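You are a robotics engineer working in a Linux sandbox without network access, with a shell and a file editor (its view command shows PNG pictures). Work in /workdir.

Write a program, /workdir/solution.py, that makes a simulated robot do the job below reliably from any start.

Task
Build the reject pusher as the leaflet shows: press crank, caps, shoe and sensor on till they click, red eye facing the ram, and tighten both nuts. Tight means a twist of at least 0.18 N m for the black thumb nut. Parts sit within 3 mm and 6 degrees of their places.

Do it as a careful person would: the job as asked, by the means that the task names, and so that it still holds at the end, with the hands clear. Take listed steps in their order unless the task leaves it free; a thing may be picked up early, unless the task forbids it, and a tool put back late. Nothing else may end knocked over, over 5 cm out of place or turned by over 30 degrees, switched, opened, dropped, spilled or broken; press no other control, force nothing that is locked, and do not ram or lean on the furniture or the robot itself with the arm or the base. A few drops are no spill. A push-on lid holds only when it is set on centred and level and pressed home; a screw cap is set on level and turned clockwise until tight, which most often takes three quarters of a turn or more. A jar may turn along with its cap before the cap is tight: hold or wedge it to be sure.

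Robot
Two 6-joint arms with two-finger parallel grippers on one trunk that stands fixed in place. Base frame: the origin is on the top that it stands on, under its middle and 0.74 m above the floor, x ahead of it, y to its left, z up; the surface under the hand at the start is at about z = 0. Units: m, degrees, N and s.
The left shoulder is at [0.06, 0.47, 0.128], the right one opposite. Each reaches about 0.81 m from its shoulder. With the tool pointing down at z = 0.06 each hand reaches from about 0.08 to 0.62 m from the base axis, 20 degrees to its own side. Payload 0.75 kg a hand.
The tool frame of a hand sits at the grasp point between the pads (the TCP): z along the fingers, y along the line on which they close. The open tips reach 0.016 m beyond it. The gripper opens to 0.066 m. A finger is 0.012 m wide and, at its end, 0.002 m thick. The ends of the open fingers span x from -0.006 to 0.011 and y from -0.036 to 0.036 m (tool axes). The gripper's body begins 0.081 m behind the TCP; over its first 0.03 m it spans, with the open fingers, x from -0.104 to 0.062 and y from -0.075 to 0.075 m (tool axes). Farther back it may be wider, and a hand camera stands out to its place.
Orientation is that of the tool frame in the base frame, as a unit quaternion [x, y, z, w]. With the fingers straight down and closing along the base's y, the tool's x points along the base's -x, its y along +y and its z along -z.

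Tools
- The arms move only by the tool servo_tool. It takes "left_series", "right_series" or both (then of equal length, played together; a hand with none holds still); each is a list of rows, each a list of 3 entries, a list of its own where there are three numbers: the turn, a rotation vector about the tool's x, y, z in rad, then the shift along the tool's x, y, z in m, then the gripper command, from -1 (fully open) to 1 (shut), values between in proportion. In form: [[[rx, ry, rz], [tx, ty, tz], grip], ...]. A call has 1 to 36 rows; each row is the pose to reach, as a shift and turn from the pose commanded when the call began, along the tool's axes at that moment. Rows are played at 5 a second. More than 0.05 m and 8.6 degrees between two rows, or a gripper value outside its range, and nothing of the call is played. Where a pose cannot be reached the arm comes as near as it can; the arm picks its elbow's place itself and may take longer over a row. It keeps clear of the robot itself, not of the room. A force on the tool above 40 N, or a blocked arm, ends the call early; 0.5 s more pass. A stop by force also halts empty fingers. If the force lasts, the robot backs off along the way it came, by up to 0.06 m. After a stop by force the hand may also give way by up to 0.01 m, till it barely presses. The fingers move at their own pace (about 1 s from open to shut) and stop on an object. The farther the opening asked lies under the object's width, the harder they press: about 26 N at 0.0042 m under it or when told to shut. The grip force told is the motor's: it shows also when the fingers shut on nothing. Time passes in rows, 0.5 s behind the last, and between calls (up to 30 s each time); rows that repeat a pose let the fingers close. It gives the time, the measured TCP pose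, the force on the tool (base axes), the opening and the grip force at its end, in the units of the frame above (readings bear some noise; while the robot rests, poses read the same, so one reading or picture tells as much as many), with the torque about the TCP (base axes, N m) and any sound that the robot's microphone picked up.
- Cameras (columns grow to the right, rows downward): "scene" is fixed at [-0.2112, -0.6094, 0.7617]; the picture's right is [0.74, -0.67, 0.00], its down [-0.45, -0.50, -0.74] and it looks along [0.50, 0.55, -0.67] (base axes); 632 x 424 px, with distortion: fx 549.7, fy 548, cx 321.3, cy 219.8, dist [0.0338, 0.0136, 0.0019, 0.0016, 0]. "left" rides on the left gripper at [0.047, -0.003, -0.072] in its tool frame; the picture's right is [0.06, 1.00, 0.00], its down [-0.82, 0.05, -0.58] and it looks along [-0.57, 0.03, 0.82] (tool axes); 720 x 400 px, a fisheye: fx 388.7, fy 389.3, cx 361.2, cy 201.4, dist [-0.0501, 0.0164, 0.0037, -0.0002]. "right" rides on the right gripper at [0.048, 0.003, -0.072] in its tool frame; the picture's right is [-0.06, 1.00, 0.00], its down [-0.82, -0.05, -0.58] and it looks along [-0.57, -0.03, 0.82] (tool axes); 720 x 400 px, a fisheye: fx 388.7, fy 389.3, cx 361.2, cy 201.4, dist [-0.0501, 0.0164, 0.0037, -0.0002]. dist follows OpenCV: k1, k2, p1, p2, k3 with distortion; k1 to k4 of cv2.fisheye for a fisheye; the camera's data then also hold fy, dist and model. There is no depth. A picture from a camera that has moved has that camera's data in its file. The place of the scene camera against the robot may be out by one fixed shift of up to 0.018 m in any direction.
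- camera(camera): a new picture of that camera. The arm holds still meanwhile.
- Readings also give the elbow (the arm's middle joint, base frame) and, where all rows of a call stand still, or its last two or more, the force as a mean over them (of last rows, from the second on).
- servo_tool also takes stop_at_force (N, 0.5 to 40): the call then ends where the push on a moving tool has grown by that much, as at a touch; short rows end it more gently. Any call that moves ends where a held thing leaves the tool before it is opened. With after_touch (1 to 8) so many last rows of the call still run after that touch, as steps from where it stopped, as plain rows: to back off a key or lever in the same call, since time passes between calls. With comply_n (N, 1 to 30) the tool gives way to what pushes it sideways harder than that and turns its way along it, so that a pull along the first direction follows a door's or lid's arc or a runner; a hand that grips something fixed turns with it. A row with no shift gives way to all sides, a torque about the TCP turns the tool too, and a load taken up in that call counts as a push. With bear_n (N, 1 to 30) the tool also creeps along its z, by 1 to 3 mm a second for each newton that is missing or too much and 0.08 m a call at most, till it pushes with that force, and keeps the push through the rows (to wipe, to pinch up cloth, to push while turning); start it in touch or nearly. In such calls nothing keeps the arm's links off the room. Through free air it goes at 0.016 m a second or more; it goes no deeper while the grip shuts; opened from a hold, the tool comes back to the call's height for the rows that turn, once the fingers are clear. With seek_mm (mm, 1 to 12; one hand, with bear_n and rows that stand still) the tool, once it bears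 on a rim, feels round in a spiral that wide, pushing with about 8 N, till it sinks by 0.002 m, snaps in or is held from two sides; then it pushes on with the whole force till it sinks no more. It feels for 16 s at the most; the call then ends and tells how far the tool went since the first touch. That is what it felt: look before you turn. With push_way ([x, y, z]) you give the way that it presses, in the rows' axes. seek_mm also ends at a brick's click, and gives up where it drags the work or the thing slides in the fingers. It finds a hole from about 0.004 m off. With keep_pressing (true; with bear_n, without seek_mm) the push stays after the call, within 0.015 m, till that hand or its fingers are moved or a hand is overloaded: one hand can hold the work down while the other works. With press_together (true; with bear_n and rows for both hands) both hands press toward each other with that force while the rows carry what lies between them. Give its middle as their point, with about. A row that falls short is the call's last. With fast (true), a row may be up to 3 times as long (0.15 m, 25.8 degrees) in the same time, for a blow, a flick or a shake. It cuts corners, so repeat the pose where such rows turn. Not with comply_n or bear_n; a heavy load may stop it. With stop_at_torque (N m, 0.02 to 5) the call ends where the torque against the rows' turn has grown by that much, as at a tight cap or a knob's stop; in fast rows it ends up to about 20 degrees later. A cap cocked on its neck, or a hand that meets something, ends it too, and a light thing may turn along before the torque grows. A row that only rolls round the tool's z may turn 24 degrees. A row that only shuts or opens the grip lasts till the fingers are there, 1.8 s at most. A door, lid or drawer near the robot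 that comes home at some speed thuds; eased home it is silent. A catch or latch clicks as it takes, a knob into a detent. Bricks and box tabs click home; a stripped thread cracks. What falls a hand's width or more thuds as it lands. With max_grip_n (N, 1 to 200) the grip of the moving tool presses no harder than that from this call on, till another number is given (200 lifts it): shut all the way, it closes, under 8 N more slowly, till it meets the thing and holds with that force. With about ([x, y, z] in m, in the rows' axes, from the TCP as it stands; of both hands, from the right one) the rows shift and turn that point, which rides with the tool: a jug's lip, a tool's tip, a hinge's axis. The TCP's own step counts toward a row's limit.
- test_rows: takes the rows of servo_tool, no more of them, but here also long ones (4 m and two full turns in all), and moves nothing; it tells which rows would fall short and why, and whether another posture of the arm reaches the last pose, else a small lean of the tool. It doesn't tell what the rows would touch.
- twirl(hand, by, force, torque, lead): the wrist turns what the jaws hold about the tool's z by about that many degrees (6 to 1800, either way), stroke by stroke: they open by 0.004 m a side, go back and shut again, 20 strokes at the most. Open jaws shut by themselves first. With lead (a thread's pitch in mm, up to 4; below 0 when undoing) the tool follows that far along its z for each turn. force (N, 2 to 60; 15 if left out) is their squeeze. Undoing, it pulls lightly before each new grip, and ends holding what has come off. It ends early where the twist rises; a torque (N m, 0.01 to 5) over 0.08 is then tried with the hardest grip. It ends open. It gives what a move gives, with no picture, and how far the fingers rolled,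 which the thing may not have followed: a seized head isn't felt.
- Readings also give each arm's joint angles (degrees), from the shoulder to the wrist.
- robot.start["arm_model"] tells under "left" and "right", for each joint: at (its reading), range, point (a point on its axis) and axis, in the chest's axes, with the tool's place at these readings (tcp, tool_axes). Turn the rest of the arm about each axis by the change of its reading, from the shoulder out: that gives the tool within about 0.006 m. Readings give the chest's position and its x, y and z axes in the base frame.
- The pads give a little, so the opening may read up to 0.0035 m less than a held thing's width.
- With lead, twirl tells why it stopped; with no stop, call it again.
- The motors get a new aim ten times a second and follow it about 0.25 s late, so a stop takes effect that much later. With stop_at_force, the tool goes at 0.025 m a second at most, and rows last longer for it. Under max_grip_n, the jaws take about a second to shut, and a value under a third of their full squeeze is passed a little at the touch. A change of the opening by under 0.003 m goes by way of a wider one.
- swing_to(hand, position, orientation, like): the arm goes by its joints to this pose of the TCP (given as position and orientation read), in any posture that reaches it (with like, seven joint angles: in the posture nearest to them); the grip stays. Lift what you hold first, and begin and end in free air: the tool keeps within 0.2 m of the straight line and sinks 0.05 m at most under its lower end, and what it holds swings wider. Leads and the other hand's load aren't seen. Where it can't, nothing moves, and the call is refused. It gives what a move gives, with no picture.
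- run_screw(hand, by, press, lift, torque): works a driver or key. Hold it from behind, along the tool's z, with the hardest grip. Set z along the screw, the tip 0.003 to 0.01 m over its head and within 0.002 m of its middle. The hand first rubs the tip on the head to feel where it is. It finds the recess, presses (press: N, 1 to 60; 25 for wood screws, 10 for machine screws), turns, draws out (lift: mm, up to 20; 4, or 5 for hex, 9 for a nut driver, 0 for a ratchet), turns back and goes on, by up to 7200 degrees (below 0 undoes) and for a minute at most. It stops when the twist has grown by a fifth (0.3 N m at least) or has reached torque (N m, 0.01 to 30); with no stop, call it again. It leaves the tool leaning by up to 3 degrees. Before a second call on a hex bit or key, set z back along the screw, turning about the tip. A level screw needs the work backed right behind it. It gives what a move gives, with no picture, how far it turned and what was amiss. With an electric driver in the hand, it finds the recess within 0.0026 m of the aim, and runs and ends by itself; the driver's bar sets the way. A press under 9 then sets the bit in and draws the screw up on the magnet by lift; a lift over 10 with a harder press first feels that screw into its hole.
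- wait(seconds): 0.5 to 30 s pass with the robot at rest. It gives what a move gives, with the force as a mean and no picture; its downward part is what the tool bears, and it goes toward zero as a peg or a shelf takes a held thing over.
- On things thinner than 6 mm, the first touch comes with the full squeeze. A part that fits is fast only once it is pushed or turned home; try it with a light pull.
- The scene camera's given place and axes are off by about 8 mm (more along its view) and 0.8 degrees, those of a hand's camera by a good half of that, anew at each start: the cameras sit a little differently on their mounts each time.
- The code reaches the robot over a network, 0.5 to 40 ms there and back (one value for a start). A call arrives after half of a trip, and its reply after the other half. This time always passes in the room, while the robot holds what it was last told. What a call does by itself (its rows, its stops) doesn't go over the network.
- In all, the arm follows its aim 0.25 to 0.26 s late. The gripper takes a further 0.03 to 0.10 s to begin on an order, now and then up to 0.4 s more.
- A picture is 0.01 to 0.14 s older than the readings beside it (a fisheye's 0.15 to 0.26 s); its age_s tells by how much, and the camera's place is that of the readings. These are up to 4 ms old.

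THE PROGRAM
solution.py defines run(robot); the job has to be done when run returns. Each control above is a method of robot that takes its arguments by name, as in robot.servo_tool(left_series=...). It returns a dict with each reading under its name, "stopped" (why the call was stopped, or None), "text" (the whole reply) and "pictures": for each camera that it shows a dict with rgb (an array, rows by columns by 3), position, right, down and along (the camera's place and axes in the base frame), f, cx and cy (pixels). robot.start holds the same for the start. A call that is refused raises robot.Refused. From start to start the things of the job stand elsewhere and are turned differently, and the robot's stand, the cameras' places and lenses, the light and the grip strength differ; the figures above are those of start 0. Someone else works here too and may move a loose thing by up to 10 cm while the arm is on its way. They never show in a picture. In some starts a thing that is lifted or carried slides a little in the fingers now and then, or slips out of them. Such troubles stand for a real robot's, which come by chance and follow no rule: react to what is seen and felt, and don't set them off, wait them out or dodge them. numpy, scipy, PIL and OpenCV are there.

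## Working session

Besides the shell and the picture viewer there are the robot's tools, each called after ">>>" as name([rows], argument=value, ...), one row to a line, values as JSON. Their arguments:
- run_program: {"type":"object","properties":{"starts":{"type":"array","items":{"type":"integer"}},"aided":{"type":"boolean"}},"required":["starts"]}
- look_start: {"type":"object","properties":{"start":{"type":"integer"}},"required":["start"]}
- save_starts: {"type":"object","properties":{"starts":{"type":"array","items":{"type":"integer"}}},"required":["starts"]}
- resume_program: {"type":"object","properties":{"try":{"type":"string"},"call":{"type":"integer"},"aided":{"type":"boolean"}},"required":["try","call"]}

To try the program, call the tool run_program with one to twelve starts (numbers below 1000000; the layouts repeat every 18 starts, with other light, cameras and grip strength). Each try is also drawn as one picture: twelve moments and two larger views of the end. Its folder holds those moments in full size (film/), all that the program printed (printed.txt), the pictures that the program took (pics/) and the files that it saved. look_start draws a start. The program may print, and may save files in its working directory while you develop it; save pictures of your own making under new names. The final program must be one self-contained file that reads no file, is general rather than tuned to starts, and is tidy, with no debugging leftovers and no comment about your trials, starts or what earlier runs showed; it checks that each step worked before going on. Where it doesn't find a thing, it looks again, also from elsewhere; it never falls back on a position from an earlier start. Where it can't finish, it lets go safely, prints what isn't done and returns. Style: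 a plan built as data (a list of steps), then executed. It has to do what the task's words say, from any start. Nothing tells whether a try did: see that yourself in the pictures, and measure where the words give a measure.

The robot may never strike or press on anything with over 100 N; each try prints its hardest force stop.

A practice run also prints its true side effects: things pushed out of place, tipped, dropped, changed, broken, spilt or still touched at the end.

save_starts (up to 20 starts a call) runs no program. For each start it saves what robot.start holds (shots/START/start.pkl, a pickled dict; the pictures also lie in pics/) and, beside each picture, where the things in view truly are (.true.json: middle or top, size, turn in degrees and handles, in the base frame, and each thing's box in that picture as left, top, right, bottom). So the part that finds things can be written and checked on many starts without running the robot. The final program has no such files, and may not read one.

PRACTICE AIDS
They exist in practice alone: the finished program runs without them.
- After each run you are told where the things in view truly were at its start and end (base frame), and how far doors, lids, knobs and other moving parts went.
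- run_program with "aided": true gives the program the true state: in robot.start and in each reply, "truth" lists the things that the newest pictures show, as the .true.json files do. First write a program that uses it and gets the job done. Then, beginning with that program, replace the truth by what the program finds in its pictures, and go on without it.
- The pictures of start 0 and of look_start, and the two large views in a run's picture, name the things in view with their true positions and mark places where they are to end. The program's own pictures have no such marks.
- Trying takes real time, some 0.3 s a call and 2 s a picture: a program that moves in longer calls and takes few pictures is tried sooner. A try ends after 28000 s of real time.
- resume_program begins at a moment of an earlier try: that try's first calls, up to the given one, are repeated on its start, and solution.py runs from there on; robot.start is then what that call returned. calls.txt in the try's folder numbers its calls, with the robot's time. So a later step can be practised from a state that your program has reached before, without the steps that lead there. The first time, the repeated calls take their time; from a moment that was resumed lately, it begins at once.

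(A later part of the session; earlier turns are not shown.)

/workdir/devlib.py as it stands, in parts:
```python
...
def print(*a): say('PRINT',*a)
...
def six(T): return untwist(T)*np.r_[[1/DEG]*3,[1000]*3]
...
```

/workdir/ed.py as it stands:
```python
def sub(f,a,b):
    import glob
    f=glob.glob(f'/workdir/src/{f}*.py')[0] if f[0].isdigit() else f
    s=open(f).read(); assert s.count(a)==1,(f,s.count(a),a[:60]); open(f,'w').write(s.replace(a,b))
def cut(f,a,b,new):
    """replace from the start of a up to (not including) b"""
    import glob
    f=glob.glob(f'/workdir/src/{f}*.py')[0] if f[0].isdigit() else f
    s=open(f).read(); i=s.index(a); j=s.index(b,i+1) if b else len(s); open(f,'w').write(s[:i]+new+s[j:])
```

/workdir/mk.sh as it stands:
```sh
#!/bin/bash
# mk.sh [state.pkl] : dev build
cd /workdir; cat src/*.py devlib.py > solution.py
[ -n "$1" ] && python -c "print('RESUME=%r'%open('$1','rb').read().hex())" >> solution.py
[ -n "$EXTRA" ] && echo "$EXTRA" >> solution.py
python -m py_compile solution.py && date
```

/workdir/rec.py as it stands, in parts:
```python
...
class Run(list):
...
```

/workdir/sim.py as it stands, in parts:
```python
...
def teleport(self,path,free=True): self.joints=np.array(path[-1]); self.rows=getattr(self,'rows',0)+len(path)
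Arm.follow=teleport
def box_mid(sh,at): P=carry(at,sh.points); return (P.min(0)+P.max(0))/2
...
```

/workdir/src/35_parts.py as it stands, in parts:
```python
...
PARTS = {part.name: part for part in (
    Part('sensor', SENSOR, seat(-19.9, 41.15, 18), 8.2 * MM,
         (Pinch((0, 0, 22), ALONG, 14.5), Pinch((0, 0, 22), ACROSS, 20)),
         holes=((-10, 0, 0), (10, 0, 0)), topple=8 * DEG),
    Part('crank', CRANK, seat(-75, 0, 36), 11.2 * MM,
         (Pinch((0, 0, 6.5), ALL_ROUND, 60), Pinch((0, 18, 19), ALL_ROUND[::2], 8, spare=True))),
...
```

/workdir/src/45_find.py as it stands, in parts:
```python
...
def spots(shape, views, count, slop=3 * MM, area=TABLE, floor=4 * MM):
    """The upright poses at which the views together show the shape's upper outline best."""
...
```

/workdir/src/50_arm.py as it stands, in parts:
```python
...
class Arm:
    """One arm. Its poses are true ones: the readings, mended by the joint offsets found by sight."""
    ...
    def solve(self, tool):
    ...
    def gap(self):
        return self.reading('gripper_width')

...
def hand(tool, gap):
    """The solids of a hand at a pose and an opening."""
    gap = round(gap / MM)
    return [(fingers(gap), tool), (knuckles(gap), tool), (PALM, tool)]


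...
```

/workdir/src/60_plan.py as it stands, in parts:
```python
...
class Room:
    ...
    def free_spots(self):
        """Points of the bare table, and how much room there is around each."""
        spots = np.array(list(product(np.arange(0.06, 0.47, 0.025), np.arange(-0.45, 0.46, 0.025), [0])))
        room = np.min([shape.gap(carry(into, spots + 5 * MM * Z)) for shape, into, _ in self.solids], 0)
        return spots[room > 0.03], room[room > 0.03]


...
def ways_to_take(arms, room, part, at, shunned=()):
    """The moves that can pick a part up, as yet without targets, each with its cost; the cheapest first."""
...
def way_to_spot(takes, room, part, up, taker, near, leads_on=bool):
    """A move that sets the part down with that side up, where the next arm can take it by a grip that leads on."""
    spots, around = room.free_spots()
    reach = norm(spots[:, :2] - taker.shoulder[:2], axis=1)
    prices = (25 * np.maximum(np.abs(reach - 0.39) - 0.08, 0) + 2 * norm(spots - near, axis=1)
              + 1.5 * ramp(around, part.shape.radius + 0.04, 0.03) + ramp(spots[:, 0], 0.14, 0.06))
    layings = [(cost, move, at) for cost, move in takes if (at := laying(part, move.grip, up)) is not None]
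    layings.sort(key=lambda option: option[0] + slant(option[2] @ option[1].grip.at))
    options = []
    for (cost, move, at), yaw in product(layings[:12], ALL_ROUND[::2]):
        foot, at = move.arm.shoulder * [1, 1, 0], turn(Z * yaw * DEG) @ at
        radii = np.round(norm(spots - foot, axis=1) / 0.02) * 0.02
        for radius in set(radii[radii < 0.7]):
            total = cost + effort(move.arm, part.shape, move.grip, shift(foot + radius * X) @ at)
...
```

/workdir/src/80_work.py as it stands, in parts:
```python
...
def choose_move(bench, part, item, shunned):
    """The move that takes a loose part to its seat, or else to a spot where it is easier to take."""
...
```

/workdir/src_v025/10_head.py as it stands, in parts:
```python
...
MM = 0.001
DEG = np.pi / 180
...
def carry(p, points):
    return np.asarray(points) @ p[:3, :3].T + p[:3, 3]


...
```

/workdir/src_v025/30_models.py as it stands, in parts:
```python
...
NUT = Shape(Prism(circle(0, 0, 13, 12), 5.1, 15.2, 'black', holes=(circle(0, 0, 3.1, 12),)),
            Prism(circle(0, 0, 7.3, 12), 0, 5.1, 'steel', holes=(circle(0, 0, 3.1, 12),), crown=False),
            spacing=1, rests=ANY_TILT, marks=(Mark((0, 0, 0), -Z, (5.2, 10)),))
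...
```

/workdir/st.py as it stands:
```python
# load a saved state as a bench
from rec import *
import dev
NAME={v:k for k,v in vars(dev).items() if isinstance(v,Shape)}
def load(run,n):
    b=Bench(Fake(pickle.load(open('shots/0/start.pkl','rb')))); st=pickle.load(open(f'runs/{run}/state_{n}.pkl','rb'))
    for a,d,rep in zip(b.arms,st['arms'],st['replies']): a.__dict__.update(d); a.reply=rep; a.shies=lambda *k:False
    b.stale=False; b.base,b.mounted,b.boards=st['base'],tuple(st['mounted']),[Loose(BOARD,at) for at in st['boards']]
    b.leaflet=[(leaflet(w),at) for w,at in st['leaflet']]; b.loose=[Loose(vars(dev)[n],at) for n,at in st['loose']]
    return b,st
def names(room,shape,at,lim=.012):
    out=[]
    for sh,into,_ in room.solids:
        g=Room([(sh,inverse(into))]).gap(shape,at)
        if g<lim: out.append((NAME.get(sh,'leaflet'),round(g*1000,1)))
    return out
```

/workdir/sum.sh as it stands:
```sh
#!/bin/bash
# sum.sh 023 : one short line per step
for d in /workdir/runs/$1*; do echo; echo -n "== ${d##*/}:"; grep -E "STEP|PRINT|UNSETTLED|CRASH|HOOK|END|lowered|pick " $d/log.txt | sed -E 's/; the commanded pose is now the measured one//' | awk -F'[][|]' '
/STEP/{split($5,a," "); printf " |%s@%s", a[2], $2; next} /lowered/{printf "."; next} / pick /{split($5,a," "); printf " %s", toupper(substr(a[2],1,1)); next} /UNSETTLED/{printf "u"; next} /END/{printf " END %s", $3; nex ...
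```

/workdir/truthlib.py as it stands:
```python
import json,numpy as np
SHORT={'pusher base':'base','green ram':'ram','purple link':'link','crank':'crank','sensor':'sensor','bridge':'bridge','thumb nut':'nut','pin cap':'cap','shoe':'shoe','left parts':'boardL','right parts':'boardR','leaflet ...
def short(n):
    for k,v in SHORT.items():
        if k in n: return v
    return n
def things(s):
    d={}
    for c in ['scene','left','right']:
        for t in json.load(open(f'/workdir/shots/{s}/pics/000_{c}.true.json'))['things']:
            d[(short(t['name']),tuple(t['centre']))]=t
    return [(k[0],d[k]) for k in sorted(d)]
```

```bash
cd /workdir && cat > t.py <<'E'
from st import *
b,st=load('025_start41',403); R=Run('025_start41')
p=PARTS['first nut']; item=min([i for i in b.loose if i.shape is NUT],key=lambda i:norm(i.at[:3,3]-[.468,-.23,0]))
for i in (76,82):
    item.at=R[i]['fits'][0][1]; print(six(item.at))
    m=choose_move(b,p,item,()); print(m.arm.side,m.grip.lean/DEG,m.seat is not None,m.target[:3,3])
    room=b.room(item); T=ways_to_take(b.arms,room,p,item.at); print(Counter((round(m.grip.lean/DEG),m.grip.spare) for c,m in T))
    for g in p.grips:
        if not g.spare and not g.cost:
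            U=item.at@g.at; print(round(b.arms[1].solve(U)[5]/DEG),[names(room,*s) for s in hand(U,.046)],end='; ')
    break
E
python t.py | sed 's/np.float64//g'
```

```text
[  -0.     -0.    138.72  468.71 -229.46   -1.99]
right 14.999999999999998 False [ 0.46 -0.25  0.  ]
Counter({(30, True): 42, (37, True): 42, (15, True): 21, (45, True): 16, (53, True): 5})
-108 [[('MAST', (3.2)), ('ARM_FOOT', (3.2)), ('ARM_FOOT', (3.2)), ('leaflet', (3.2)), ('BOARD', (3.2)), ('BOARD', (3.2)), ('BASE', (3.2)), ('MOTOR', (3.2)), ('SENSOR', (3.2)), ('CRANK', (3.2)), ('RAM', (3.2)), ('BRIDGE', (3.2)), ('NUT', (3.2)), ('LINK', (3.2)), ('CAP', (3.2)), ('CAP', (3.2)), ('SHOE', (3.2))], [('leaflet', (4.9))], [('leaflet', (-14.2))]]; -123 [[('MAST', (3.2)), ('ARM_FOOT', (3.2)), ('ARM_FOOT', (3.2)), ('leaflet', (3.2)), ('BOARD', (3.2)), ('BOARD', (3.2)), ('BASE', (3.2)), ('MOTOR', (3.2)), ('SENSOR', (3.2)), ('CRANK', (3.2)), ('RAM', (3.2)), ('BRIDGE', (3.2)), ('NUT', (3.2)), ('LINK', (3.2)), ('CAP', (3.2)), ('CAP', (3.2)), ('SHOE', (3.2))], [('leaflet', (5.3))], [('leaflet', (-12.5))]]; -138 [[('MAST', (3.2)), ('ARM_FOOT', (3.2)), ('ARM_FOOT', (3.2)), ('leaflet', (3.2)), ('BOARD', (3.2)), ('BOARD', (3.2)), ('BASE', (3.2)), ('MOTOR', (3.2)), ('SENSOR', (3.2)), ('CRANK', (3.2)), ('RAM', (3.2)), ('BRIDGE', (3.2)), ('NUT', (3.2)), ('LINK', (3.2)), ('CAP', (3.2)), ('CAP', (3.2)), ('SHOE', (3.2))], [('leaflet', (8.6))], [('leaflet', (-12.5))]]; -153 [[('MAST', (3.2)), ('ARM_FOOT', (3.2)), ('ARM_FOOT', (3.2)), ('leaflet', (3.2)), ('BOARD', (3.2)), ('BOARD', (3.2)), ('BASE', (3.2)), ('MOTOR', (3.2)), ('SENSOR', (3.2)), ('CRANK', (3.2)), ('RAM', (3.2)), ('BRIDGE', (3.2)), ('NUT', (3.2)), ('LINK', (3.2)), ('CAP', (3.2)), ('CAP', (3.2)), ('SHOE', (3.2))], [('leaflet', (11.4))], [('leaflet', (-10.3))]];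 -168 [[('MAST', (3.2)), ('ARM_FOOT', (3.2)), ('ARM_FOOT', (3.2)), ('leaflet', (3.2)), ('BOARD', (3.2)), ('BOARD', (3.2)), ('BASE', (3.2)), ('MOTOR', (3.2)), ('SENSOR', (3.2)), ('CRANK', (3.2)), ('RAM', (3.2)), ('BRIDGE', (3.2)), ('NUT', (3.2)), ('LINK', (3.2)), ('CAP', (3.2)), ('CAP', (3.2)), ('SHOE', (3.2))], [('leaflet', (6.6))], [('leaflet', (1.0))]]; 177 [[('MAST', (3.2)), ('ARM_FOOT', (3.2)), ('ARM_FOOT', (3.2)), ('leaflet', (3.2)), ('BOARD', (3.2)), ('BOARD', (3.2)), ('BASE', (3.2)), ('MOTOR', (3.2)), ('SENSOR', (3.2)), ('CRANK', (3.2)), ('RAM', (3.2)), ('BRIDGE', (3.2)), ('NUT', (3.2)), ('LINK', (3.2)), ('CAP', (3.2)), ('CAP', (3.2)), ('SHOE', (3.2))], [('leaflet', (4.4))], [('leaflet', (7.6))]]; 162 [[('MAST', (3.2)), ('ARM_FOOT', (3.2)), ('ARM_FOOT', (3.2)), ('leaflet', (3.2)), ('BOARD', (3.2)), ('BOARD', (3.2)), ('BASE', (3.2)), ('MOTOR', (3.2)), ('SENSOR', (3.2)), ('CRANK', (3.2)), ('RAM', (3.2)), ('BRIDGE', (3.2)), ('NUT', (3.2)), ('LINK', (3.2)), ('CAP', (3.2)), ('CAP', (3.2)), ('SHOE', (3.2))], [('leaflet', (8.5))], [('leaflet', (7.4))]]; 147 [[('MAST', (3.2)), ('ARM_FOOT', (3.2)), ('ARM_FOOT', (3.2)), ('leaflet', (3.2)), ('BOARD', (3.2)), ('BOARD', (3.2)), ('BASE', (3.2)), ('MOTOR', (3.2)), ('SENSOR', (3.2)), ('CRANK', (3.2)), ('RAM', (3.2)), ('BRIDGE', (3.2)), ('NUT', (3.2)), ('LINK', (3.2)), ('CAP', (3.2)), ('CAP', (3.2)), ('SHOE', (3.2))], [], [('leaflet', (1.4))]]; 132 [[('MAST', (3.2)), ('ARM_FOOT', (3.2)), ('ARM_FOOT', (3.2)), ('leaflet', (3.2)), ('BOARD', (3.2)), ('BOARD', (3.2)), ('BASE', (3.2)), ('MOTOR', (3.2)), ('SENSOR', (3.2)), ('CRANK', (3.2)), ('RAM', (3.2)), ('BRIDGE', (3.2)), ('NUT', (3.2)), ('LINK', (3.2)), ('CAP', (3.2)), ('CAP', (3.2)), ('SHOE', (3.2))], [], [('leaflet', (0.4))]]; 117 [[('MAST', (3.2)), ('ARM_FOOT', (3.2)), ('ARM_FOOT',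 (3.2)), ('leaflet', (3.2)), ('BOARD', (3.2)), ('BOARD', (3.2)), ('BASE', (3.2)), ('MOTOR', (3.2)), ('SENSOR', (3.2)), ('CRANK', (3.2)), ('RAM', (3.2)), ('BRIDGE', (3.2)), ('NUT', (3.2)), ('LINK', (3.2)), ('CAP', (3.2)), ('CAP', (3.2)), ('SHOE', (3.2))], [], [('leaflet', (2.1))]]; 102 [[('MAST', (3.2)), ('ARM_FOOT', (3.2)), ('ARM_FOOT', (3.2)), ('leaflet', (3.2)), ('BOARD', (3.2)), ('BOARD', (3.2)), ('BASE', (3.2)), ('MOTOR', (3.2)), ('SENSOR', (3.2)), ('CRANK', (3.2)), ('RAM', (3.2)), ('BRIDGE', (3.2)), ('NUT', (3.2)), ('LINK', (3.2)), ('CAP', (3.2)), ('CAP', (3.2)), ('SHOE', (3.2))], [], [('leaflet', (4.4))]]; 87 [[('MAST', (3.2)), ('ARM_FOOT', (3.2)), ('ARM_FOOT', (3.2)), ('leaflet', (3.2)), ('BOARD', (3.2)), ('BOARD', (3.2)), ('BASE', (3.2)), ('MOTOR', (3.2)), ('SENSOR', (3.2)), ('CRANK', (3.2)), ('RAM', (3.2)), ('BRIDGE', (3.2)), ('NUT', (3.2)), ('LINK', (3.2)), ('CAP', (3.2)), ('CAP', (3.2)), ('SHOE', (3.2))], [('leaflet', (11.5))], [('leaflet', (-4.1))]]; 72 [[('MAST', (3.2)), ('ARM_FOOT', (3.2)), ('ARM_FOOT', (3.2)), ('leaflet', (3.2)), ('BOARD', (3.2)), ('BOARD', (3.2)), ('BASE', (3.2)), ('MOTOR', (3.2)), ('SENSOR', (3.2)), ('CRANK', (3.2)), ('RAM', (3.2)), ('BRIDGE', (3.2)), ('NUT', (3.2)), ('LINK', (3.2)), ('CAP', (3.2)), ('CAP', (3.2)), ('SHOE', (3.2))], [('leaflet', (4.9))], [('leaflet', (-14.2))]]; 57 [[('MAST', (3.2)), ('ARM_FOOT', (3.2)), ('ARM_FOOT', (3.2)), ('leaflet', (3.2)), ('BOARD', (3.2)), ('BOARD', (3.2)), ('BASE', (3.2)), ('MOTOR', (3.2)), ('SENSOR', (3.2)), ('CRANK', (3.2)), ('RAM', (3.2)), ('BRIDGE', (3.2)), ('NUT', (3.2)), ('LINK', (3.2)), ('CAP', (3.2)), ('CAP', (3.2)), ('SHOE', (3.2))], [('leaflet', (5.3))], [('leaflet', (-12.5))]]; 42 [[('MAST', (3.2)), ('ARM_FOOT', (3.2)), ('ARM_FOOT', (3.2)), ('leaflet', (3.2)), ('BOARD', (3.2)), ('BOARD',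 (3.2)), ('BASE', (3.2)), ('MOTOR', (3.2)), ('SENSOR', (3.2)), ('CRANK', (3.2)), ('RAM', (3.2)), ('BRIDGE', (3.2)), ('NUT', (3.2)), ('LINK', (3.2)), ('CAP', (3.2)), ('CAP', (3.2)), ('SHOE', (3.2))], [('leaflet', (8.6))], [('leaflet', (-12.5))]]; 27 [[('MAST', (3.2)), ('ARM_FOOT', (3.2)), ('ARM_FOOT', (3.2)), ('leaflet', (3.2)), ('BOARD', (3.2)), ('BOARD', (3.2)), ('BASE', (3.2)), ('MOTOR', (3.2)), ('SENSOR', (3.2)), ('CRANK', (3.2)), ('RAM', (3.2)), ('BRIDGE', (3.2)), ('NUT', (3.2)), ('LINK', (3.2)), ('CAP', (3.2)), ('CAP', (3.2)), ('SHOE', (3.2))], [('leaflet', (11.4))], [('leaflet', (-10.3))]]; 12 [[('MAST', (3.2)), ('ARM_FOOT', (3.2)), ('ARM_FOOT', (3.2)), ('leaflet', (3.2)), ('BOARD', (3.2)), ('BOARD', (3.2)), ('BASE', (3.2)), ('MOTOR', (3.2)), ('SENSOR', (3.2)), ('CRANK', (3.2)), ('RAM', (3.2)), ('BRIDGE', (3.2)), ('NUT', (3.2)), ('LINK', (3.2)), ('CAP', (3.2)), ('CAP', (3.2)), ('SHOE', (3.2))], [('leaflet', (6.6))], [('leaflet', (-0.9))]]; -3 [[('MAST', (3.2)), ('ARM_FOOT', (3.2)), ('ARM_FOOT', (3.2)), ('leaflet', (3.2)), ('BOARD', (3.2)), ('BOARD', (3.2)), ('BASE', (3.2)), ('MOTOR', (3.2)), ('SENSOR', (3.2)), ('CRANK', (3.2)), ('RAM', (3.2)), ('BRIDGE', (3.2)), ('NUT', (3.2)), ('LINK', (3.2)), ('CAP', (3.2)), ('CAP', (3.2)), ('SHOE', (3.2))], [('leaflet', (4.4))], [('leaflet', (-22.8))]]; -18 [[('MAST', (3.2)), ('ARM_FOOT', (3.2)), ('ARM_FOOT', (3.2)), ('leaflet', (3.2)), ('BOARD', (3.2)), ('BOARD', (3.2)), ('BASE', (3.2)), ('MOTOR', (3.2)), ('SENSOR', (3.2)), ('CRANK', (3.2)), ('RAM', (3.2)), ('BRIDGE', (3.2)), ('NUT', (3.2)), ('LINK', (3.2)), ('CAP', (3.2)), ('CAP', (3.2)), ('SHOE', (3.2))], [('leaflet', (8.5))], [('leaflet', (-30.2))]]; -33 [[('MAST', (3.2)), ('ARM_FOOT', (3.2)), ('ARM_FOOT', (3.2)), ('leaflet', (3.2)), ('BOARD', (3.2)), ('BOARD', (3.2)), ('BASE',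 (3.2)), ('MOTOR', (3.2)), ('SENSOR', (3.2)), ('CRANK', (3.2)), ('RAM', (3.2)), ('BRIDGE', (3.2)), ('NUT', (3.2)), ('LINK', (3.2)), ('CAP', (3.2)), ('CAP', (3.2)), ('SHOE', (3.2))], [], [('leaflet', (-29.6))]]; -48 [[('MAST', (3.2)), ('ARM_FOOT', (3.2)), ('ARM_FOOT', (3.2)), ('leaflet', (3.2)), ('BOARD', (3.2)), ('BOARD', (3.2)), ('BASE', (3.2)), ('MOTOR', (3.2)), ('SENSOR', (3.2)), ('CRANK', (3.2)), ('RAM', (3.2)), ('BRIDGE', (3.2)), ('NUT', (3.2)), ('LINK', (3.2)), ('CAP', (3.2)), ('CAP', (3.2)), ('SHOE', (3.2))], [], [('leaflet', (-31.7))]]; -63 [[('MAST', (3.2)), ('ARM_FOOT', (3.2)), ('ARM_FOOT', (3.2)), ('leaflet', (3.2)), ('BOARD', (3.2)), ('BOARD', (3.2)), ('BASE', (3.2)), ('MOTOR', (3.2)), ('SENSOR', (3.2)), ('CRANK', (3.2)), ('RAM', (3.2)), ('BRIDGE', (3.2)), ('NUT', (3.2)), ('LINK', (3.2)), ('CAP', (3.2)), ('CAP', (3.2)), ('SHOE', (3.2))], [], [('leaflet', (-11.9))]]; -78 [[('MAST', (3.2)), ('ARM_FOOT', (3.2)), ('ARM_FOOT', (3.2)), ('leaflet', (3.2)), ('BOARD', (3.2)), ('BOARD', (3.2)), ('BASE', (3.2)), ('MOTOR', (3.2)), ('SENSOR', (3.2)), ('CRANK', (3.2)), ('RAM', (3.2)), ('BRIDGE', (3.2)), ('NUT', (3.2)), ('LINK', (3.2)), ('CAP', (3.2)), ('CAP', (3.2)), ('SHOE', (3.2))], [], [('leaflet', (1.0))]]; -93 [[('MAST', (3.2)), ('ARM_FOOT', (3.2)), ('ARM_FOOT', (3.2)), ('leaflet', (3.2)), ('BOARD', (3.2)), ('BOARD', (3.2)), ('BASE', (3.2)), ('MOTOR', (3.2)), ('SENSOR', (3.2)), ('CRANK', (3.2)), ('RAM', (3.2)), ('BRIDGE', (3.2)), ('NUT', (3.2)), ('LINK', (3.2)), ('CAP', (3.2)), ('CAP', (3.2)), ('SHOE', (3.2))], [('leaflet', (11.5))], [('leaflet', (-4.1))]]; 
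```

```bash
cd /workdir && python - <<'E'
from ed import *
sub('60','''        """Points of the bare table, and how much room there is around each."""''','''        """Points of the bare table, and how much room there is around each for the fingers and the palm."""''')
sub('60','''        room = np.min([shape.gap(carry(into, spots + 5 * MM * Z)) for shape, into, _ in self.solids], 0)
        return spots[room > 0.03], room[room > 0.03]''','''        low, high = [np.min([shape.gap(carry(into, spots + height * Z)) for shape, into, _ in self.solids], 0)
                     for height in (0.005, 0.13)]
        return spots[low > 0.03], np.minimum(low, high - 0.06)[low > 0.03]''')
sub('60','''2 * norm(spots - near, axis=1)
''','''2 * np.abs(norm(spots - near, axis=1) - 0.05)
''')
sub('sim.py','Arm.follow=teleport','Arm.follow=teleport; Arm.shies=lambda *a:False')
E
(python sim.py 'range(9)' 1 > v/s1.txt 2>&1 &  python sim.py 'range(9,18)' 1 > v/s2.txt 2>&1; wait); cat v/s1.txt v/s2.txt | cut -c1-300
```

```text
0: | cap R30/30 | cap R14/15 11s 290.0
1: | bridge R15/15 | nut R6/0w26>[ 0.47 -0.42]t90 R30/45w26>[ 0.46 -0.43]t15 R | cap R13/15 | shoe R30/30 17s 325.8
2: | nut R15/15w26>[ 0.39 -0.43]t0 R 14s 315.2
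3: | crank L15/15 | nut R5/30w26>[ 0.38 -0.3 ]t15 R | cap R15/15 | cap R16/15 14s 300.0
4: | ram L15/15 | cap R13/15 15s 303.6
5: | crank L15/15 | nut R15/15w26>[ 0.46 -0.3 ]t0 R | cap R29/40w18>[0.14 0.15]t20 L | cap R15/15 17s 320.8
6: | sensor L1/0w14>[0.17 0.14]t90 L37/45w14>[0.16 0.15]t8 L | cap R30/30 | cap R15/15 10s 339.2
7: | crank L15/15 | cap R13/15 14s 290.0
8: | ram Lw10>[ 0.16 -0.02]t0 R | cap R14/15 18s 314.8
9: | sensor L30/30 | ram L11/15 | bridge R23/30 | nut Rw26>[0.14 0.07]t0 L | nut R15/15w26>[0.11 0.15]t0 L | cap R10/0w18>[0.14 0.07]t90 L30/40w18>[0.11 0.15]t20 L | shoe R22/30 22s 406.4
10: | cap R30/30 | cap R15/15 10s 294.2
11: | sensor L15/15 | cap R30/30 9s 287.6
12: | crank L15/15 | bridge R37/30w30>[0.16 0.15]t7 L | nut Rw26>[0.11 0.07]t0 L | nut R15/15w26>[0.09 0.15]t0 L | cap R15/15 | shoe R30/30 19s 384.6
13: | ram Lw24>[ 0.14 -0.  ]t0 R15/15 | nut R15/15w26>[ 0.39 -0.42]t0 R | cap R28/30 14s 342.8
14: | ram Lw24>[ 0.16 -0.03]t0 R | cap R15/15 12s 296.0
15: | ram R25/33w8>[ 0.15 -0.03]t20 R | cap R18/15 | shoe R15/15 13s 329.8
16: | sensor L15/15w14>[ 0.31 -0.08]t0 R30/30 | crank L15/15w60>[ 0.31 -0.08]t0 R | nut R15/15w26>[0.33 0.05]t0 L | shoe R18/15 18s 400.4
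17: | crank L15/15 | ram L15/15 | nut R15/15w26>[ 0.39 -0.43]t0 R | nut R15/15w26>[ 0.39 -0.42]t0 R | cap L14/15 | cap R12/15 17s 340.4
```

```bash
cd /workdir && ./mk.sh && df -h . | tail -1 && du -sh runs
```

```text
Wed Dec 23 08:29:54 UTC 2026
/dev/vda        252G  5.3G   76G   7% /
3.7G	runs
```

>>> run_program(starts=[37,38,39,43,48,49,50,53,59,70])

```text
start 37: the program ran to its end; ended at 1613 s after 928 calls; force stops 0; side effects: none; picture: runs/026_start37/film.png
truly, at the start (base frame, m): pusher base with its motor middle [0.226, -0.003, 0.034], turned -87.0 degrees; green ram middle [0.118, 0.27, 0.023], turned 128.0 degrees; purple link middle [0.277, 0.243, 0.019], turned -98.0 degrees; white bridge middle [0.352, 0.023, 0.005], turned 143.0 degrees; pink crank disc middle [0.364, 0.269, 0.014], turned -120.0 degrees; yellow pin cap middle [0.175, -0.19, 0.015], turned 40.0 degrees; yellow pin cap middle [0.267, -0.414, 0.007], turned 20.0 degrees; black thumb nut middle [0.317, -0.414, 0.012], turned 5.0 degrees; black thumb nut middle [0.371, -0.215, 0.008], turned 84.0 degrees; pink pusher shoe middle [0.188, -0.367, 0.018], turned 134.0 degrees; blue sensor middle [0.229, 0.341, 0.024], turned -61.0 degrees; leaflet middle [0.539, -0.084, 0.133], turned -97.0 degrees; left parts board of the reject pusher middle [0.243, 0.296, 0.008], turned -98.0 degrees; right parts board of the reject pusher middle [0.252, -0.289, 0.004], turned -94.0 degrees
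truly, at the end (base frame, m): pusher base with its motor middle [0.226, -0.003, 0.034], turned -87.0 degrees; green ram middle [0.229, -0.06, 0.046], turned -86.0 degrees; purple link middle [0.232, 0.034, 0.052], turned -99.0 degrees; white bridge middle [0.23, -0.064, 0.053], turned 93.0 degrees; pink crank disc middle [0.222, 0.072, 0.05], turned -87.0 degrees; yellow pin cap middle [0.24, 0.073, 0.063], turned -86.0 degrees; yellow pin cap middle [0.226, -0.005, 0.063], turned 29.0 degrees; black thumb nut middle [0.199, -0.067, 0.066], turned -63.0 degrees; black thumb nut middle [0.261, -0.063, 0.066], turned 131.0 degrees; pink pusher shoe middle [0.233, -0.121, 0.058], turned -87.0 degrees; blue sensor middle [0.266, 0.019, 0.034], turned -87.0 degrees; right parts board of the reject pusher middle [0.252, -0.289, 0.004], turned -94.0 degrees; left parts board of the reject pusher middle [0.243, 0.296, 0.008], turned -98.0 degrees; leaflet middle [0.539, -0.084, 0.133], turned -97.0 degrees

start 38: the program ran to its end; ended at 1276 s after 868 calls; force stops 0; side effects: none; picture: runs/026_start38/film.png
truly, at the start (base frame, m): pusher base with its motor middle [0.255, 0.02, 0.034], turned -87.0 degrees; green ram middle [0.389, 0.311, 0.018], turned -82.0 degrees; purple link middle [0.303, 0.266, 0.019], turned -90.0 degrees; white bridge middle [0.335, -0.419, 0.005], turned -104.0 degrees; pink crank disc middle [0.283, 0.493, 0.014], turned 100.0 degrees; yellow pin cap middle [0.15, -0.085, 0.007], turned -80.0 degrees; yellow pin cap middle [0.035, -0.248, 0.007], turned 33.0 degrees; black thumb nut middle [0.232, -0.409, 0.008], turned 28.0 degrees; black thumb nut middle [0.357, -0.093, 0.008], turned 80.0 degrees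; pink pusher shoe middle [0.216, -0.286, 0.018], turned 27.0 degrees; blue sensor middle [0.257, 0.249, 0.024], turned 56.0 degrees; leaflet middle [0.517, 0.013, 0.133], turned -91.0 degrees; left parts board of the reject pusher middle [0.263, 0.314, 0.008], turned -90.0 degrees; right parts board of the reject pusher middle [0.263, -0.246, 0.004], turned -90.0 degrees
truly, at the end (base frame, m): pusher base with its motor middle [0.254, 0.02, 0.034], turned -88.0 degrees; green ram middle [0.256, -0.039, 0.046], turned -88.0 degrees; purple link middle [0.262, 0.056, 0.052], turned -100.0 degrees; white bridge middle [0.257, -0.042, 0.053], turned -88.0 degrees; pink crank disc middle [0.251, 0.094, 0.05], turned -87.0 degrees; yellow pin cap middle [0.269, 0.095, 0.063], turned 110.0 degrees; yellow pin cap middle [0.254, 0.016, 0.063], turned 18.0 degrees; black thumb nut middle [0.225, -0.044, 0.066], turned 23.0 degrees; black thumb nut middle [0.287, -0.041, 0.066], turned 91.0 degrees; pink pusher shoe middle [0.259, -0.1, 0.058], turned -88.0 degrees; blue sensor middle [0.294, 0.041, 0.034], turned -88.0 degrees; left parts board of the reject pusher middle [0.263, 0.314, 0.008], turned -90.0 degrees; right parts board of the reject pusher middle [0.263, -0.246, 0.004], turned -90.0 degrees; leaflet middle [0.517, 0.013, 0.133], turned -91.0 degrees

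start 39: the program ran to its end; ended at 1043 s after 795 calls; force stops 0; side effects: none; picture: runs/026_start39/film.png
truly, at the start (base frame, m): pusher base with its motor middle [0.213, -0.016, 0.034], turned -90.0 degrees; green ram middle [0.085, 0.202, 0.024], turned -169.0 degrees; purple link middle [0.235, 0.222, 0.019], turned -98.0 degrees; white bridge middle [0.413, -0.346, 0.005], turned -142.0 degrees; pink crank disc middle [0.176, 0.333, 0.022], turned -86.0 degrees; yellow pin cap middle [0.074, -0.316, 0.007], turned 95.0 degrees; yellow pin cap middle [0.163, -0.343, 0.015], turned 83.0 degrees; black thumb nut middle [0.307, -0.188, 0.011], turned 156.0 degrees; black thumb nut middle [0.079, -0.269, 0.008], turned 114.0 degrees; pink pusher shoe middle [0.219, -0.21, 0.018], turned 50.0 degrees; blue sensor middle [0.199, 0.204, 0.024], turned -107.0 degrees; leaflet middle [0.479, 0.066, 0.133], turned -78.0 degrees; left parts board of the reject pusher middle [0.202, 0.275, 0.008], turned -98.0 degrees; right parts board of the reject pusher middle [0.223, -0.301, 0.004], turned -90.0 degrees
truly, at the end (base frame, m): pusher base with its motor middle [0.213, -0.017, 0.034], turned -90.0 degrees; green ram middle [0.212, -0.075, 0.046], turned -90.0 degrees; purple link middle [0.222, 0.018, 0.052], turned -103.0 degrees; white bridge middle [0.213, -0.078, 0.053], turned -90.0 degrees; pink crank disc middle [0.213, 0.058, 0.05], turned -91.0 degrees; yellow pin cap middle [0.074, -0.316, 0.007], turned 95.0 degrees; yellow pin cap middle [0.163, -0.343, 0.015], turned 83.0 degrees; black thumb nut middle [0.243, -0.079, 0.066], turned -46.0 degrees; black thumb nut middle [0.181, -0.079, 0.066], turned 47.0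 degrees; pink pusher shoe middle [0.219, -0.21, 0.018], turned 50.0 degrees; blue sensor middle [0.254, 0.003, 0.034], turned -90.0 degrees; right parts board of the reject pusher middle [0.223, -0.301, 0.004], turned -90.0 degrees; left parts board of the reject pusher middle [0.202, 0.275, 0.008], turned -98.0 degrees; leaflet middle [0.479, 0.066, 0.133], turned -78.0 degrees

start 43: the program ran to its end; ended at 1160 s after 689 calls; force stops 0; side effects: none; picture: runs/026_start43/film.png
truly, at the start (base frame, m): pusher base with its motor middle [0.212, -0.012, 0.034], turned -90.0 degrees; green ram middle [0.114, 0.193, 0.025], turned 6.0 degrees; purple link middle [0.245, 0.227, 0.019], turned -78.0 degrees; white bridge middle [0.245, -0.286, 0.013], turned -98.0 degrees; pink crank disc middle [0.131, 0.28, 0.022], turned 93.0 degrees; yellow pin cap middle [0.33, -0.299, 0.007], turned 92.0 degrees; yellow pin cap middle [0.284, -0.386, 0.015], turned -92.0 degrees; black thumb nut middle [0.321, -0.146, 0.008], turned -25.0 degrees; black thumb nut middle [0.136, -0.238, 0.016], turned -38.0 degrees; pink pusher shoe middle [0.087, -0.121, 0.01], turned 33.0 degrees; blue sensor middle [0.378, 0.285, 0.016], turned -51.0 degrees; leaflet middle [0.466, -0.094, 0.133], turned -93.0 degrees; left parts board of the reject pusher middle [0.195, 0.266, 0.008], turned -78.0 degrees; right parts board of the reject pusher middle [0.208, -0.288, 0.004], turned -87.0 degrees
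truly, at the end (base frame, m): pusher base with its motor middle [0.212, -0.012, 0.034], turned -90.0 degrees; green ram middle [0.212, -0.069, 0.046], turned -90.0 degrees; purple link middle [0.221, 0.025, 0.052], turned -104.0 degrees; white bridge middle [0.212, -0.073, 0.053], turned -90.0 degrees; pink crank disc middle [0.212, 0.063, 0.05], turned -90.0 degrees; yellow pin cap middle [0.23, 0.063, 0.063], turned -134.0 degrees; yellow pin cap middle [0.212, -0.014, 0.063], turned -37.0 degrees; black thumb nut middle [0.243, -0.074, 0.066], turned -9.0 degrees; black thumb nut middle [0.181, -0.074, 0.066], turned -99.0 degrees; pink pusher shoe middle [0.212, -0.13, 0.058], turned -90.0 degrees; blue sensor middle [0.253, 0.008, 0.034], turned -90.0 degrees; right parts board of the reject pusher middle [0.208, -0.288, 0.004], turned -87.0 degrees; left parts board of the reject pusher middle [0.195, 0.266, 0.008], turned -78.0 degrees; leaflet middle [0.466, -0.094, 0.133], turned -93.0 degrees

start 48: the program ran to its end; ended at 1505 s after 1007 calls; force stops 0; side effects: none; picture: runs/026_start48/film.png
truly, at the start (base frame, m): pusher base with its motor middle [0.224, 0.031, 0.034], turned 28.0 degrees; green ram middle [0.326, 0.489, 0.018], turned 5.0 degrees; purple link middle [0.303, 0.266, 0.019], turned -90.0 degrees; white bridge middle [0.17, -0.375, 0.005], turned -88.0 degrees; pink crank disc middle [0.172, 0.311, 0.021], turned 83.0 degrees; yellow pin cap middle [0.174, -0.119, 0.007], turned 68.0 degrees; yellow pin cap middle [0.192, -0.316, 0.015], turned -55.0 degrees; black thumb nut middle [0.242, -0.236, 0.016], turned -63.0 degrees; black thumb nut middle [0.134, -0.285, 0.008], turned 79.0 degrees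; pink pusher shoe middle [0.345, -0.181, 0.018], turned 172.0 degrees; blue sensor middle [0.393, 0.367, 0.016], turned 88.0 degrees; left parts board of the reject pusher middle [0.263, 0.314, 0.008], turned -90.0 degrees; right parts board of the reject pusher middle [0.263, -0.246, 0.004], turned -90.0 degrees; leaflet middle [0.547, 0.104, 0.133], turned -105.0 degrees
truly, at the end (base frame, m): pusher base with its motor middle [0.224, 0.033, 0.034], turned 29.0 degrees; green ram middle [0.275, 0.061, 0.046], turned 28.0 degrees; purple link middle [0.188, 0.023, 0.052], turned 16.0 degrees; white bridge middle [0.279, 0.062, 0.053], turned -151.0 degrees; pink crank disc middle [0.158, -0.004, 0.05], turned 29.0 degrees; yellow pin cap middle [0.149, 0.012, 0.063], turned 22.0 degrees; yellow pin cap middle [0.227, 0.035, 0.063], turned -22.0 degrees; black thumb nut middle [0.263, 0.09, 0.066], turned -84.0 degrees; black thumb nut middle [0.293, 0.035, 0.066], turned -144.0 degrees; pink pusher shoe middle [0.329, 0.09, 0.058], turned 29.0 degrees; blue sensor middle [0.186, 0.059, 0.034], turned 29.0 degrees; left parts board of the reject pusher middle [0.263, 0.314, 0.008], turned -90.0 degrees; right parts board of the reject pusher middle [0.263, -0.246, 0.004], turned -90.0 degrees; leaflet middle [0.547, 0.104, 0.133], turned -105.0 degrees

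start 49: the program ran to its end; ended at 1527 s after 926 calls; force stops 0; side effects: none; picture: runs/026_start49/film.png
truly, at the start (base frame, m): pusher base with its motor middle [0.277, 0.017, 0.034], turned -90.0 degrees; green ram middle [0.132, 0.28, 0.024], turned -35.0 degrees; purple link middle [0.287, 0.278, 0.019], turned -88.0 degrees; white bridge middle [0.075, -0.191, 0.005], turned -141.0 degrees; pink crank disc middle [0.521, 0.377, 0.014], turned -135.0 degrees; yellow pin cap middle [0.304, -0.387, 0.007], turned -140.0 degrees; yellow pin cap middle [0.423, -0.257, 0.007], turned -6.0 degrees; black thumb nut middle [0.245, -0.403, 0.008], turned 11.0 degrees; black thumb nut middle [0.163, -0.283, 0.008], turned -90.0 degrees; pink pusher shoe middle [0.105, -0.073, 0.01], turned -124.0 degrees; blue sensor middle [0.084, 0.058, 0.016], turned -109.0 degrees; left parts board of the reject pusher middle [0.245, 0.325, 0.008], turned -88.0 degrees; leaflet middle [0.514, 0.018, 0.133], turned -100.0 degrees; right parts board of the reject pusher middle [0.263, -0.246, 0.004], turned -90.0 degrees
truly, at the end (base frame, m): pusher base with its motor middle [0.277, 0.017, 0.034], turned -90.0 degrees; green ram middle [0.276, -0.042, 0.046], turned -91.0 degrees; purple link middle [0.286, 0.053, 0.052], turned -103.0 degrees; white bridge middle [0.277, -0.045, 0.053], turned 90.0 degrees; pink crank disc middle [0.278, 0.092, 0.05], turned -92.0 degrees; yellow pin cap middle [0.277, 0.013, 0.063], turned -79.0 degrees; yellow pin cap middle [0.296, 0.091, 0.063], turned 38.0 degrees; black thumb nut middle [0.246, -0.045, 0.066], turned 32.0 degrees; black thumb nut middle [0.308, -0.045, 0.066], turned -47.0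 degrees; pink pusher shoe middle [0.276, -0.103, 0.058], turned -91.0 degrees; blue sensor middle [0.318, 0.037, 0.034], turned -90.0 degrees; left parts board of the reject pusher middle [0.245, 0.325, 0.008], turned -88.0 degrees; right parts board of the reject pusher middle [0.263, -0.246, 0.004], turned -90.0 degrees; leaflet middle [0.514, 0.018, 0.133], turned -100.0 degrees

start 50: the program ran to its end; ended at 1255 s after 793 calls; force stops 1, the hardest at 40 N; side effects: none; picture: runs/026_start50/film.png
truly, at the start (base frame, m): pusher base with its motor middle [0.285, -0.019, 0.034], turned -78.0 degrees; green ram middle [0.051, 0.264, 0.018], turned -83.0 degrees; purple link middle [0.303, 0.216, 0.019], turned -90.0 degrees; white bridge middle [0.18, -0.232, 0.013], turned 59.0 degrees; pink crank disc middle [0.137, 0.185, 0.014], turned -110.0 degrees; yellow pin cap middle [0.435, -0.331, 0.007], turned 29.0 degrees; yellow pin cap middle [0.194, -0.313, 0.015], turned -27.0 degrees; black thumb nut middle [0.076, -0.146, 0.008], turned -170.0 degrees; black thumb nut middle [0.323, -0.327, 0.016], turned 166.0 degrees; pink pusher shoe middle [0.267, -0.471, 0.01], turned -125.0 degrees; blue sensor middle [0.29, 0.381, 0.016], turned -106.0 degrees; left parts board of the reject pusher middle [0.263, 0.264, 0.008], turned -90.0 degrees; leaflet middle [0.529, 0.033, 0.133], turned -77.0 degrees; right parts board of the reject pusher middle [0.263, -0.296, 0.004], turned -90.0 degrees
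truly, at the end (base frame, m): pusher base with its motor middle [0.285, -0.019, 0.034], turned -78.0 degrees; green ram middle [0.296, -0.075, 0.046], turned -79.0 degrees; purple link middle [0.286, 0.018, 0.052], turned -91.0 degrees; white bridge middle [0.298, -0.079, 0.053], turned -78.0 degrees; pink crank disc middle [0.27, 0.054, 0.05], turned -78.0 degrees; yellow pin cap middle [0.286, -0.021, 0.063], turned 87.0 degrees; yellow pin cap middle [0.287, 0.058, 0.063], turned -164.0 degrees; black thumb nut middle [0.267, -0.086, 0.066], turned 121.0 degrees; black thumb nut middle [0.327, -0.074, 0.066], turned -151.0 degrees; pink pusher shoe middle [0.308, -0.135, 0.058], turned -79.0 degrees; blue sensor middle [0.321, 0.009, 0.034], turned -78.0 degrees; right parts board of the reject pusher middle [0.263, -0.296, 0.004], turned -90.0 degrees; left parts board of the reject pusher middle [0.263, 0.264, 0.008], turned -90.0 degrees; leaflet middle [0.529, 0.033, 0.133], turned -77.0 degrees

start 53: the program ran to its end; ended at 1365 s after 1091 calls; force stops 0; side effects: none; picture: runs/026_start53/film.png
truly, at the start (base frame, m): pusher base with its motor middle [0.272, 0.042, 0.034], turned -90.0 degrees; green ram middle [0.026, 0.301, 0.018], turned 53.0 degrees; purple link middle [0.303, 0.266, 0.019], turned -90.0 degrees; white bridge middle [0.381, -0.178, 0.005], turned -179.0 degrees; pink crank disc middle [0.253, 0.489, 0.014], turned -177.0 degrees; yellow pin cap middle [0.38, -0.058, 0.007], turned 162.0 degrees; yellow pin cap middle [0.288, -0.245, 0.015], turned 150.0 degrees; black thumb nut middle [0.095, -0.32, 0.008], turned 46.0 degrees; black thumb nut middle [0.248, -0.405, 0.008], turned -168.0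 degrees; pink pusher shoe middle [0.114, -0.052, 0.01], turned 171.0 degrees; blue sensor middle [0.186, 0.115, 0.016], turned -6.0 degrees; left parts board of the reject pusher middle [0.263, 0.314, 0.008], turned -90.0 degrees; leaflet middle [0.539, 0.093, 0.133], turned -90.0 degrees; right parts board of the reject pusher middle [0.263, -0.246, 0.004], turned -90.0 degrees
truly, at the end (base frame, m): pusher base with its motor middle [0.272, 0.043, 0.034], turned -90.0 degrees; green ram middle [0.272, -0.014, 0.046], turned -90.0 degrees; purple link middle [0.282, 0.079, 0.052], turned -103.0 degrees; white bridge middle [0.272, -0.019, 0.053], turned 90.0 degrees; pink crank disc middle [0.273, 0.118, 0.05], turned -91.0 degrees; yellow pin cap middle [0.291, 0.117, 0.063], turned 129.0 degrees; yellow pin cap middle [0.272, 0.041, 0.063], turned -160.0 degrees; black thumb nut middle [0.303, -0.02, 0.066], turned 41.0 degrees; black thumb nut middle [0.241, -0.019, 0.066], turned -145.0 degrees; pink pusher shoe middle [0.272, -0.075, 0.058], turned -90.0 degrees; blue sensor middle [0.313, 0.062, 0.034], turned -90.0 degrees; left parts board of the reject pusher middle [0.263, 0.314, 0.008], turned -90.0 degrees; right parts board of the reject pusher middle [0.263, -0.246, 0.004], turned -90.0 degrees; leaflet middle [0.539, 0.093, 0.133], turned -90.0 degrees

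start 59: the program ran to its end; ended at 1221 s after 842 calls; force stops 0; side effects: none; picture: runs/026_start59/film.png
truly, at the start (base frame, m): pusher base with its motor middle [0.281, 0.029, 0.034], turned -82.0 degrees; green ram middle [0.313, 0.432, 0.025], turned 64.0 degrees; purple link middle [0.309, 0.269, 0.019], turned -93.0 degrees; white bridge middle [0.126, -0.112, 0.005], turned 26.0 degrees; pink crank disc middle [0.071, 0.308, 0.014], turned -77.0 degrees; yellow pin cap middle [0.401, -0.145, 0.009], turned 161.0 degrees; yellow pin cap middle [0.362, -0.329, 0.007], turned -167.0 degrees; black thumb nut middle [0.468, -0.236, 0.008], turned -42.0 degrees; black thumb nut middle [0.053, -0.206, 0.008], turned -74.0 degrees; pink pusher shoe middle [0.215, -0.208, 0.018], turned -166.0 degrees; blue sensor middle [0.143, 0.145, 0.016], turned 1.0 degrees; left parts board of the reject pusher middle [0.272, 0.32, 0.008], turned -93.0 degrees; leaflet middle [0.522, 0.045, 0.133], turned -90.0 degrees; right parts board of the reject pusher middle [0.263, -0.246, 0.004], turned -90.0 degrees
truly, at the end (base frame, m): pusher base with its motor middle [0.281, 0.029, 0.034], turned -83.0 degrees; green ram middle [0.288, -0.029, 0.046], turned -83.0 degrees; purple link middle [0.285, 0.065, 0.052], turned -95.0 degrees; white bridge middle [0.29, -0.032, 0.053], turned -82.0 degrees; pink crank disc middle [0.271, 0.103, 0.05], turned -83.0 degrees; yellow pin cap middle [0.289, 0.105, 0.063], turned 0.0 degrees; yellow pin cap middle [0.281, 0.025, 0.063], turned -132.0 degrees; black thumb nut middle [0.32, -0.029, 0.066], turned -180.0 degrees; black thumb nut middle [0.258, -0.037, 0.066], turned -151.0 degrees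; pink pusher shoe middle [0.296, -0.09, 0.058], turned -82.0 degrees; blue sensor middle [0.319, 0.054, 0.034], turned -82.0 degrees; left parts board of the reject pusher middle [0.272, 0.32, 0.008], turned -93.0 degrees; right parts board of the reject pusher middle [0.263, -0.246, 0.004], turned -90.0 degrees; leaflet middle [0.522, 0.045, 0.133], turned -90.0 degrees

start 70: the program ran to its end; ended at 1684 s after 1109 calls; force stops 0; side effects: none; picture: runs/026_start70/film.png
truly, at the start (base frame, m): pusher base with its motor middle [0.149, -0.014, 0.034], turned 79.0 degrees; green ram middle [0.034, 0.199, 0.018], turned 18.0 degrees; purple link middle [0.303, 0.216, 0.019], turned -90.0 degrees; white bridge middle [0.173, -0.227, 0.011], turned 180.0 degrees; pink crank disc middle [0.111, 0.333, 0.014], turned 95.0 degrees; yellow pin cap middle [0.368, -0.272, 0.007], turned 152.0 degrees; yellow pin cap middle [0.376, -0.161, 0.007], turned -66.0 degrees; black thumb nut middle [0.372, 0.021, 0.008], turned -118.0 degrees; black thumb nut middle [0.244, -0.459, 0.008], turned 82.0 degrees; pink pusher shoe middle [0.356, -0.365, 0.016], turned -78.0 degrees; blue sensor middle [0.219, 0.439, 0.016], turned 154.0 degrees; leaflet middle [0.507, -0.07, 0.133], turned -90.0 degrees; left parts board of the reject pusher middle [0.263, 0.264, 0.008], turned -90.0 degrees; right parts board of the reject pusher middle [0.263, -0.296, 0.004], turned -90.0 degrees
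truly, at the end (base frame, m): pusher base with its motor middle [0.151, -0.013, 0.034], turned 78.0 degrees; green ram middle [0.163, 0.043, 0.046], turned 78.0 degrees; purple link middle [0.303, 0.216, 0.019], turned -90.0 degrees; white bridge middle [0.164, 0.047, 0.053], turned -102.0 degrees; pink crank disc middle [0.135, -0.087, 0.05], turned 77.0 degrees; yellow pin cap middle [0.368, -0.272, 0.007], turned 152.0 degrees; yellow pin cap middle [0.376, -0.161, 0.007], turned -66.0 degrees; black thumb nut middle [0.134, 0.054, 0.066], turned -177.0 degrees; black thumb nut middle [0.153, -0.486, 0.008], turned 82.0 degrees; pink pusher shoe middle [0.356, -0.365, 0.016], turned -78.0 degrees; blue sensor middle [0.106, -0.024, 0.034], turned 78.0 degrees; right parts board of the reject pusher middle [0.263, -0.296, 0.004], turned -90.0 degrees; left parts board of the reject pusher middle [0.263, 0.264, 0.008], turned -90.0 degrees; leaflet middle [0.507, -0.07, 0.133], turned -90.0 degrees
```

```bash
cd /workdir && ./sum.sh 026 | cut -c1-330
```

```text
== 026_start37: |survey@0 |sensor@70 L. |crank@117 L. |ram@153 L. |bridge@231 R. |first@277 R
      !![285 p77] PRINT first nut: it has moved 
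      !![297 p80] PRINT first nut: it is not where it was seen  R... |second@505 R. R. R. |link@672 L. |crank@726 Ru. |ram@770 R. |shoe@813 R. R. END 1613s
== 026_start38: |survey@0 |sensor@71 L. |crank@109 L. |ram@176 L. |bridge@226 R. |first@267 R... |second@402 R. R. |link@687 L. |crank@746 L. |ram@789 R. |shoe@829 R. END 1276s
== 026_start39: |survey@0 |sensor@70 L. |crank@106 L. |ram@281 L. |bridge@337 R. |first@372 R. |second@492 R. |link@690 L. |crank@740
      !![744 p120] PRINT crank cap: the right arm fell short 
      !![753 p121] PRINT crank cap: the right arm fell short 
      !![762 p122] PRINT crank cap: the right arm fell short 
      !![771 p123] PRINT crank cap: the right arm fell short 
      !![780 p124] PRINT crank cap: the right arm fell short 
      !![789 p125] PRINT crank cap: the right arm fell short 
      !![795 p125] PRINT Not done: crank cap, ram cap, shoe  END 1043s
== 026_start43: |survey@0 |sensor@70 L. |crank@101 L. |ram@205 L. |bridge@260 R. |first@299 R. |second@410 R. |link@524 L. |crank@572 R. |ram@619 R. |shoe@655 R. END 1160s
== 026_start48: |survey@0 |sensor@70 L. |crank@101 L. |ram@240 L. |bridge@289 R
      !![332 p69] PRINT bridge: stopped in row 11 (right hand): the held thing left the tool  R. |first@481 R. L. |second@620 R. L... |link@832 L. |crank@879 R. |ram@915 R. |shoe@956 R.. END 1505s
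== 026_start49: |survey@0 |sensor@70 L. |crank@110 L. |ram@143 L. R. |bridge@241 R
      !![257 p74] PRINT bridge: stopped in row 6 (right hand): the held thing left the tool  R. |first@371 R. |second@507 R. R. |link@757 L. |crank@812 R. |ram@850 R. |shoe@890 R. END 1527s
== 026_start50: |survey@0 |sensor@71 L. |crank@106 L. |ram@139 L. R. |bridge@227 R. |first@262 R... |second@402 R. |link@517 L. |crank@566 R. |ram@685 R. |shoe@722 Ruu
      !![745 p153] PRINT shoe: stopped in row 3 (right hand): the force on the tool passed its limit at 40 N (the readings are from after   R. END 1255s
== 026_start53: |survey@0 |sensor@71 L. |crank@106 L. |ram@200 L. |bridge@317 R. |first@355 R. R... |second@685 R. R. |link@905 L.. |crank@969 L. |ram@1017 R. |shoe@1054 R. END 1364s
== 026_start59: |survey@0 |sensor@70 L. |crank@105 L. |ram@327 L. |bridge@377 R. |first@420 R. |second@532 R. |link@651 L. |crank@708 R. L. |ram@772 R. |shoe@808 R. END 1222s
== 026_start70: |survey@0 |sensor@70 L. R. |crank@137 L. R. |ram@432 L. |bridge@488 R. |first@531 L. |second@678 R
      !![778 p110] PRINT second nut: it has moved 
      !![791 p113] PRINT second nut: it is not where it was seen 
      !![870 p148] PRINT second nut: it is not where it was seen 
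      !![948 p183] PRINT second nut: it is not where it was seen 
      !![1026 p218] PRINT second nut: it is not where it was seen 
      !![1104 p253] PRINT second nut: it is not where it was seen 
      !![1109 p253] PRINT Not done: second nut, link, crank cap, ram cap, shoe  END 1684s
```

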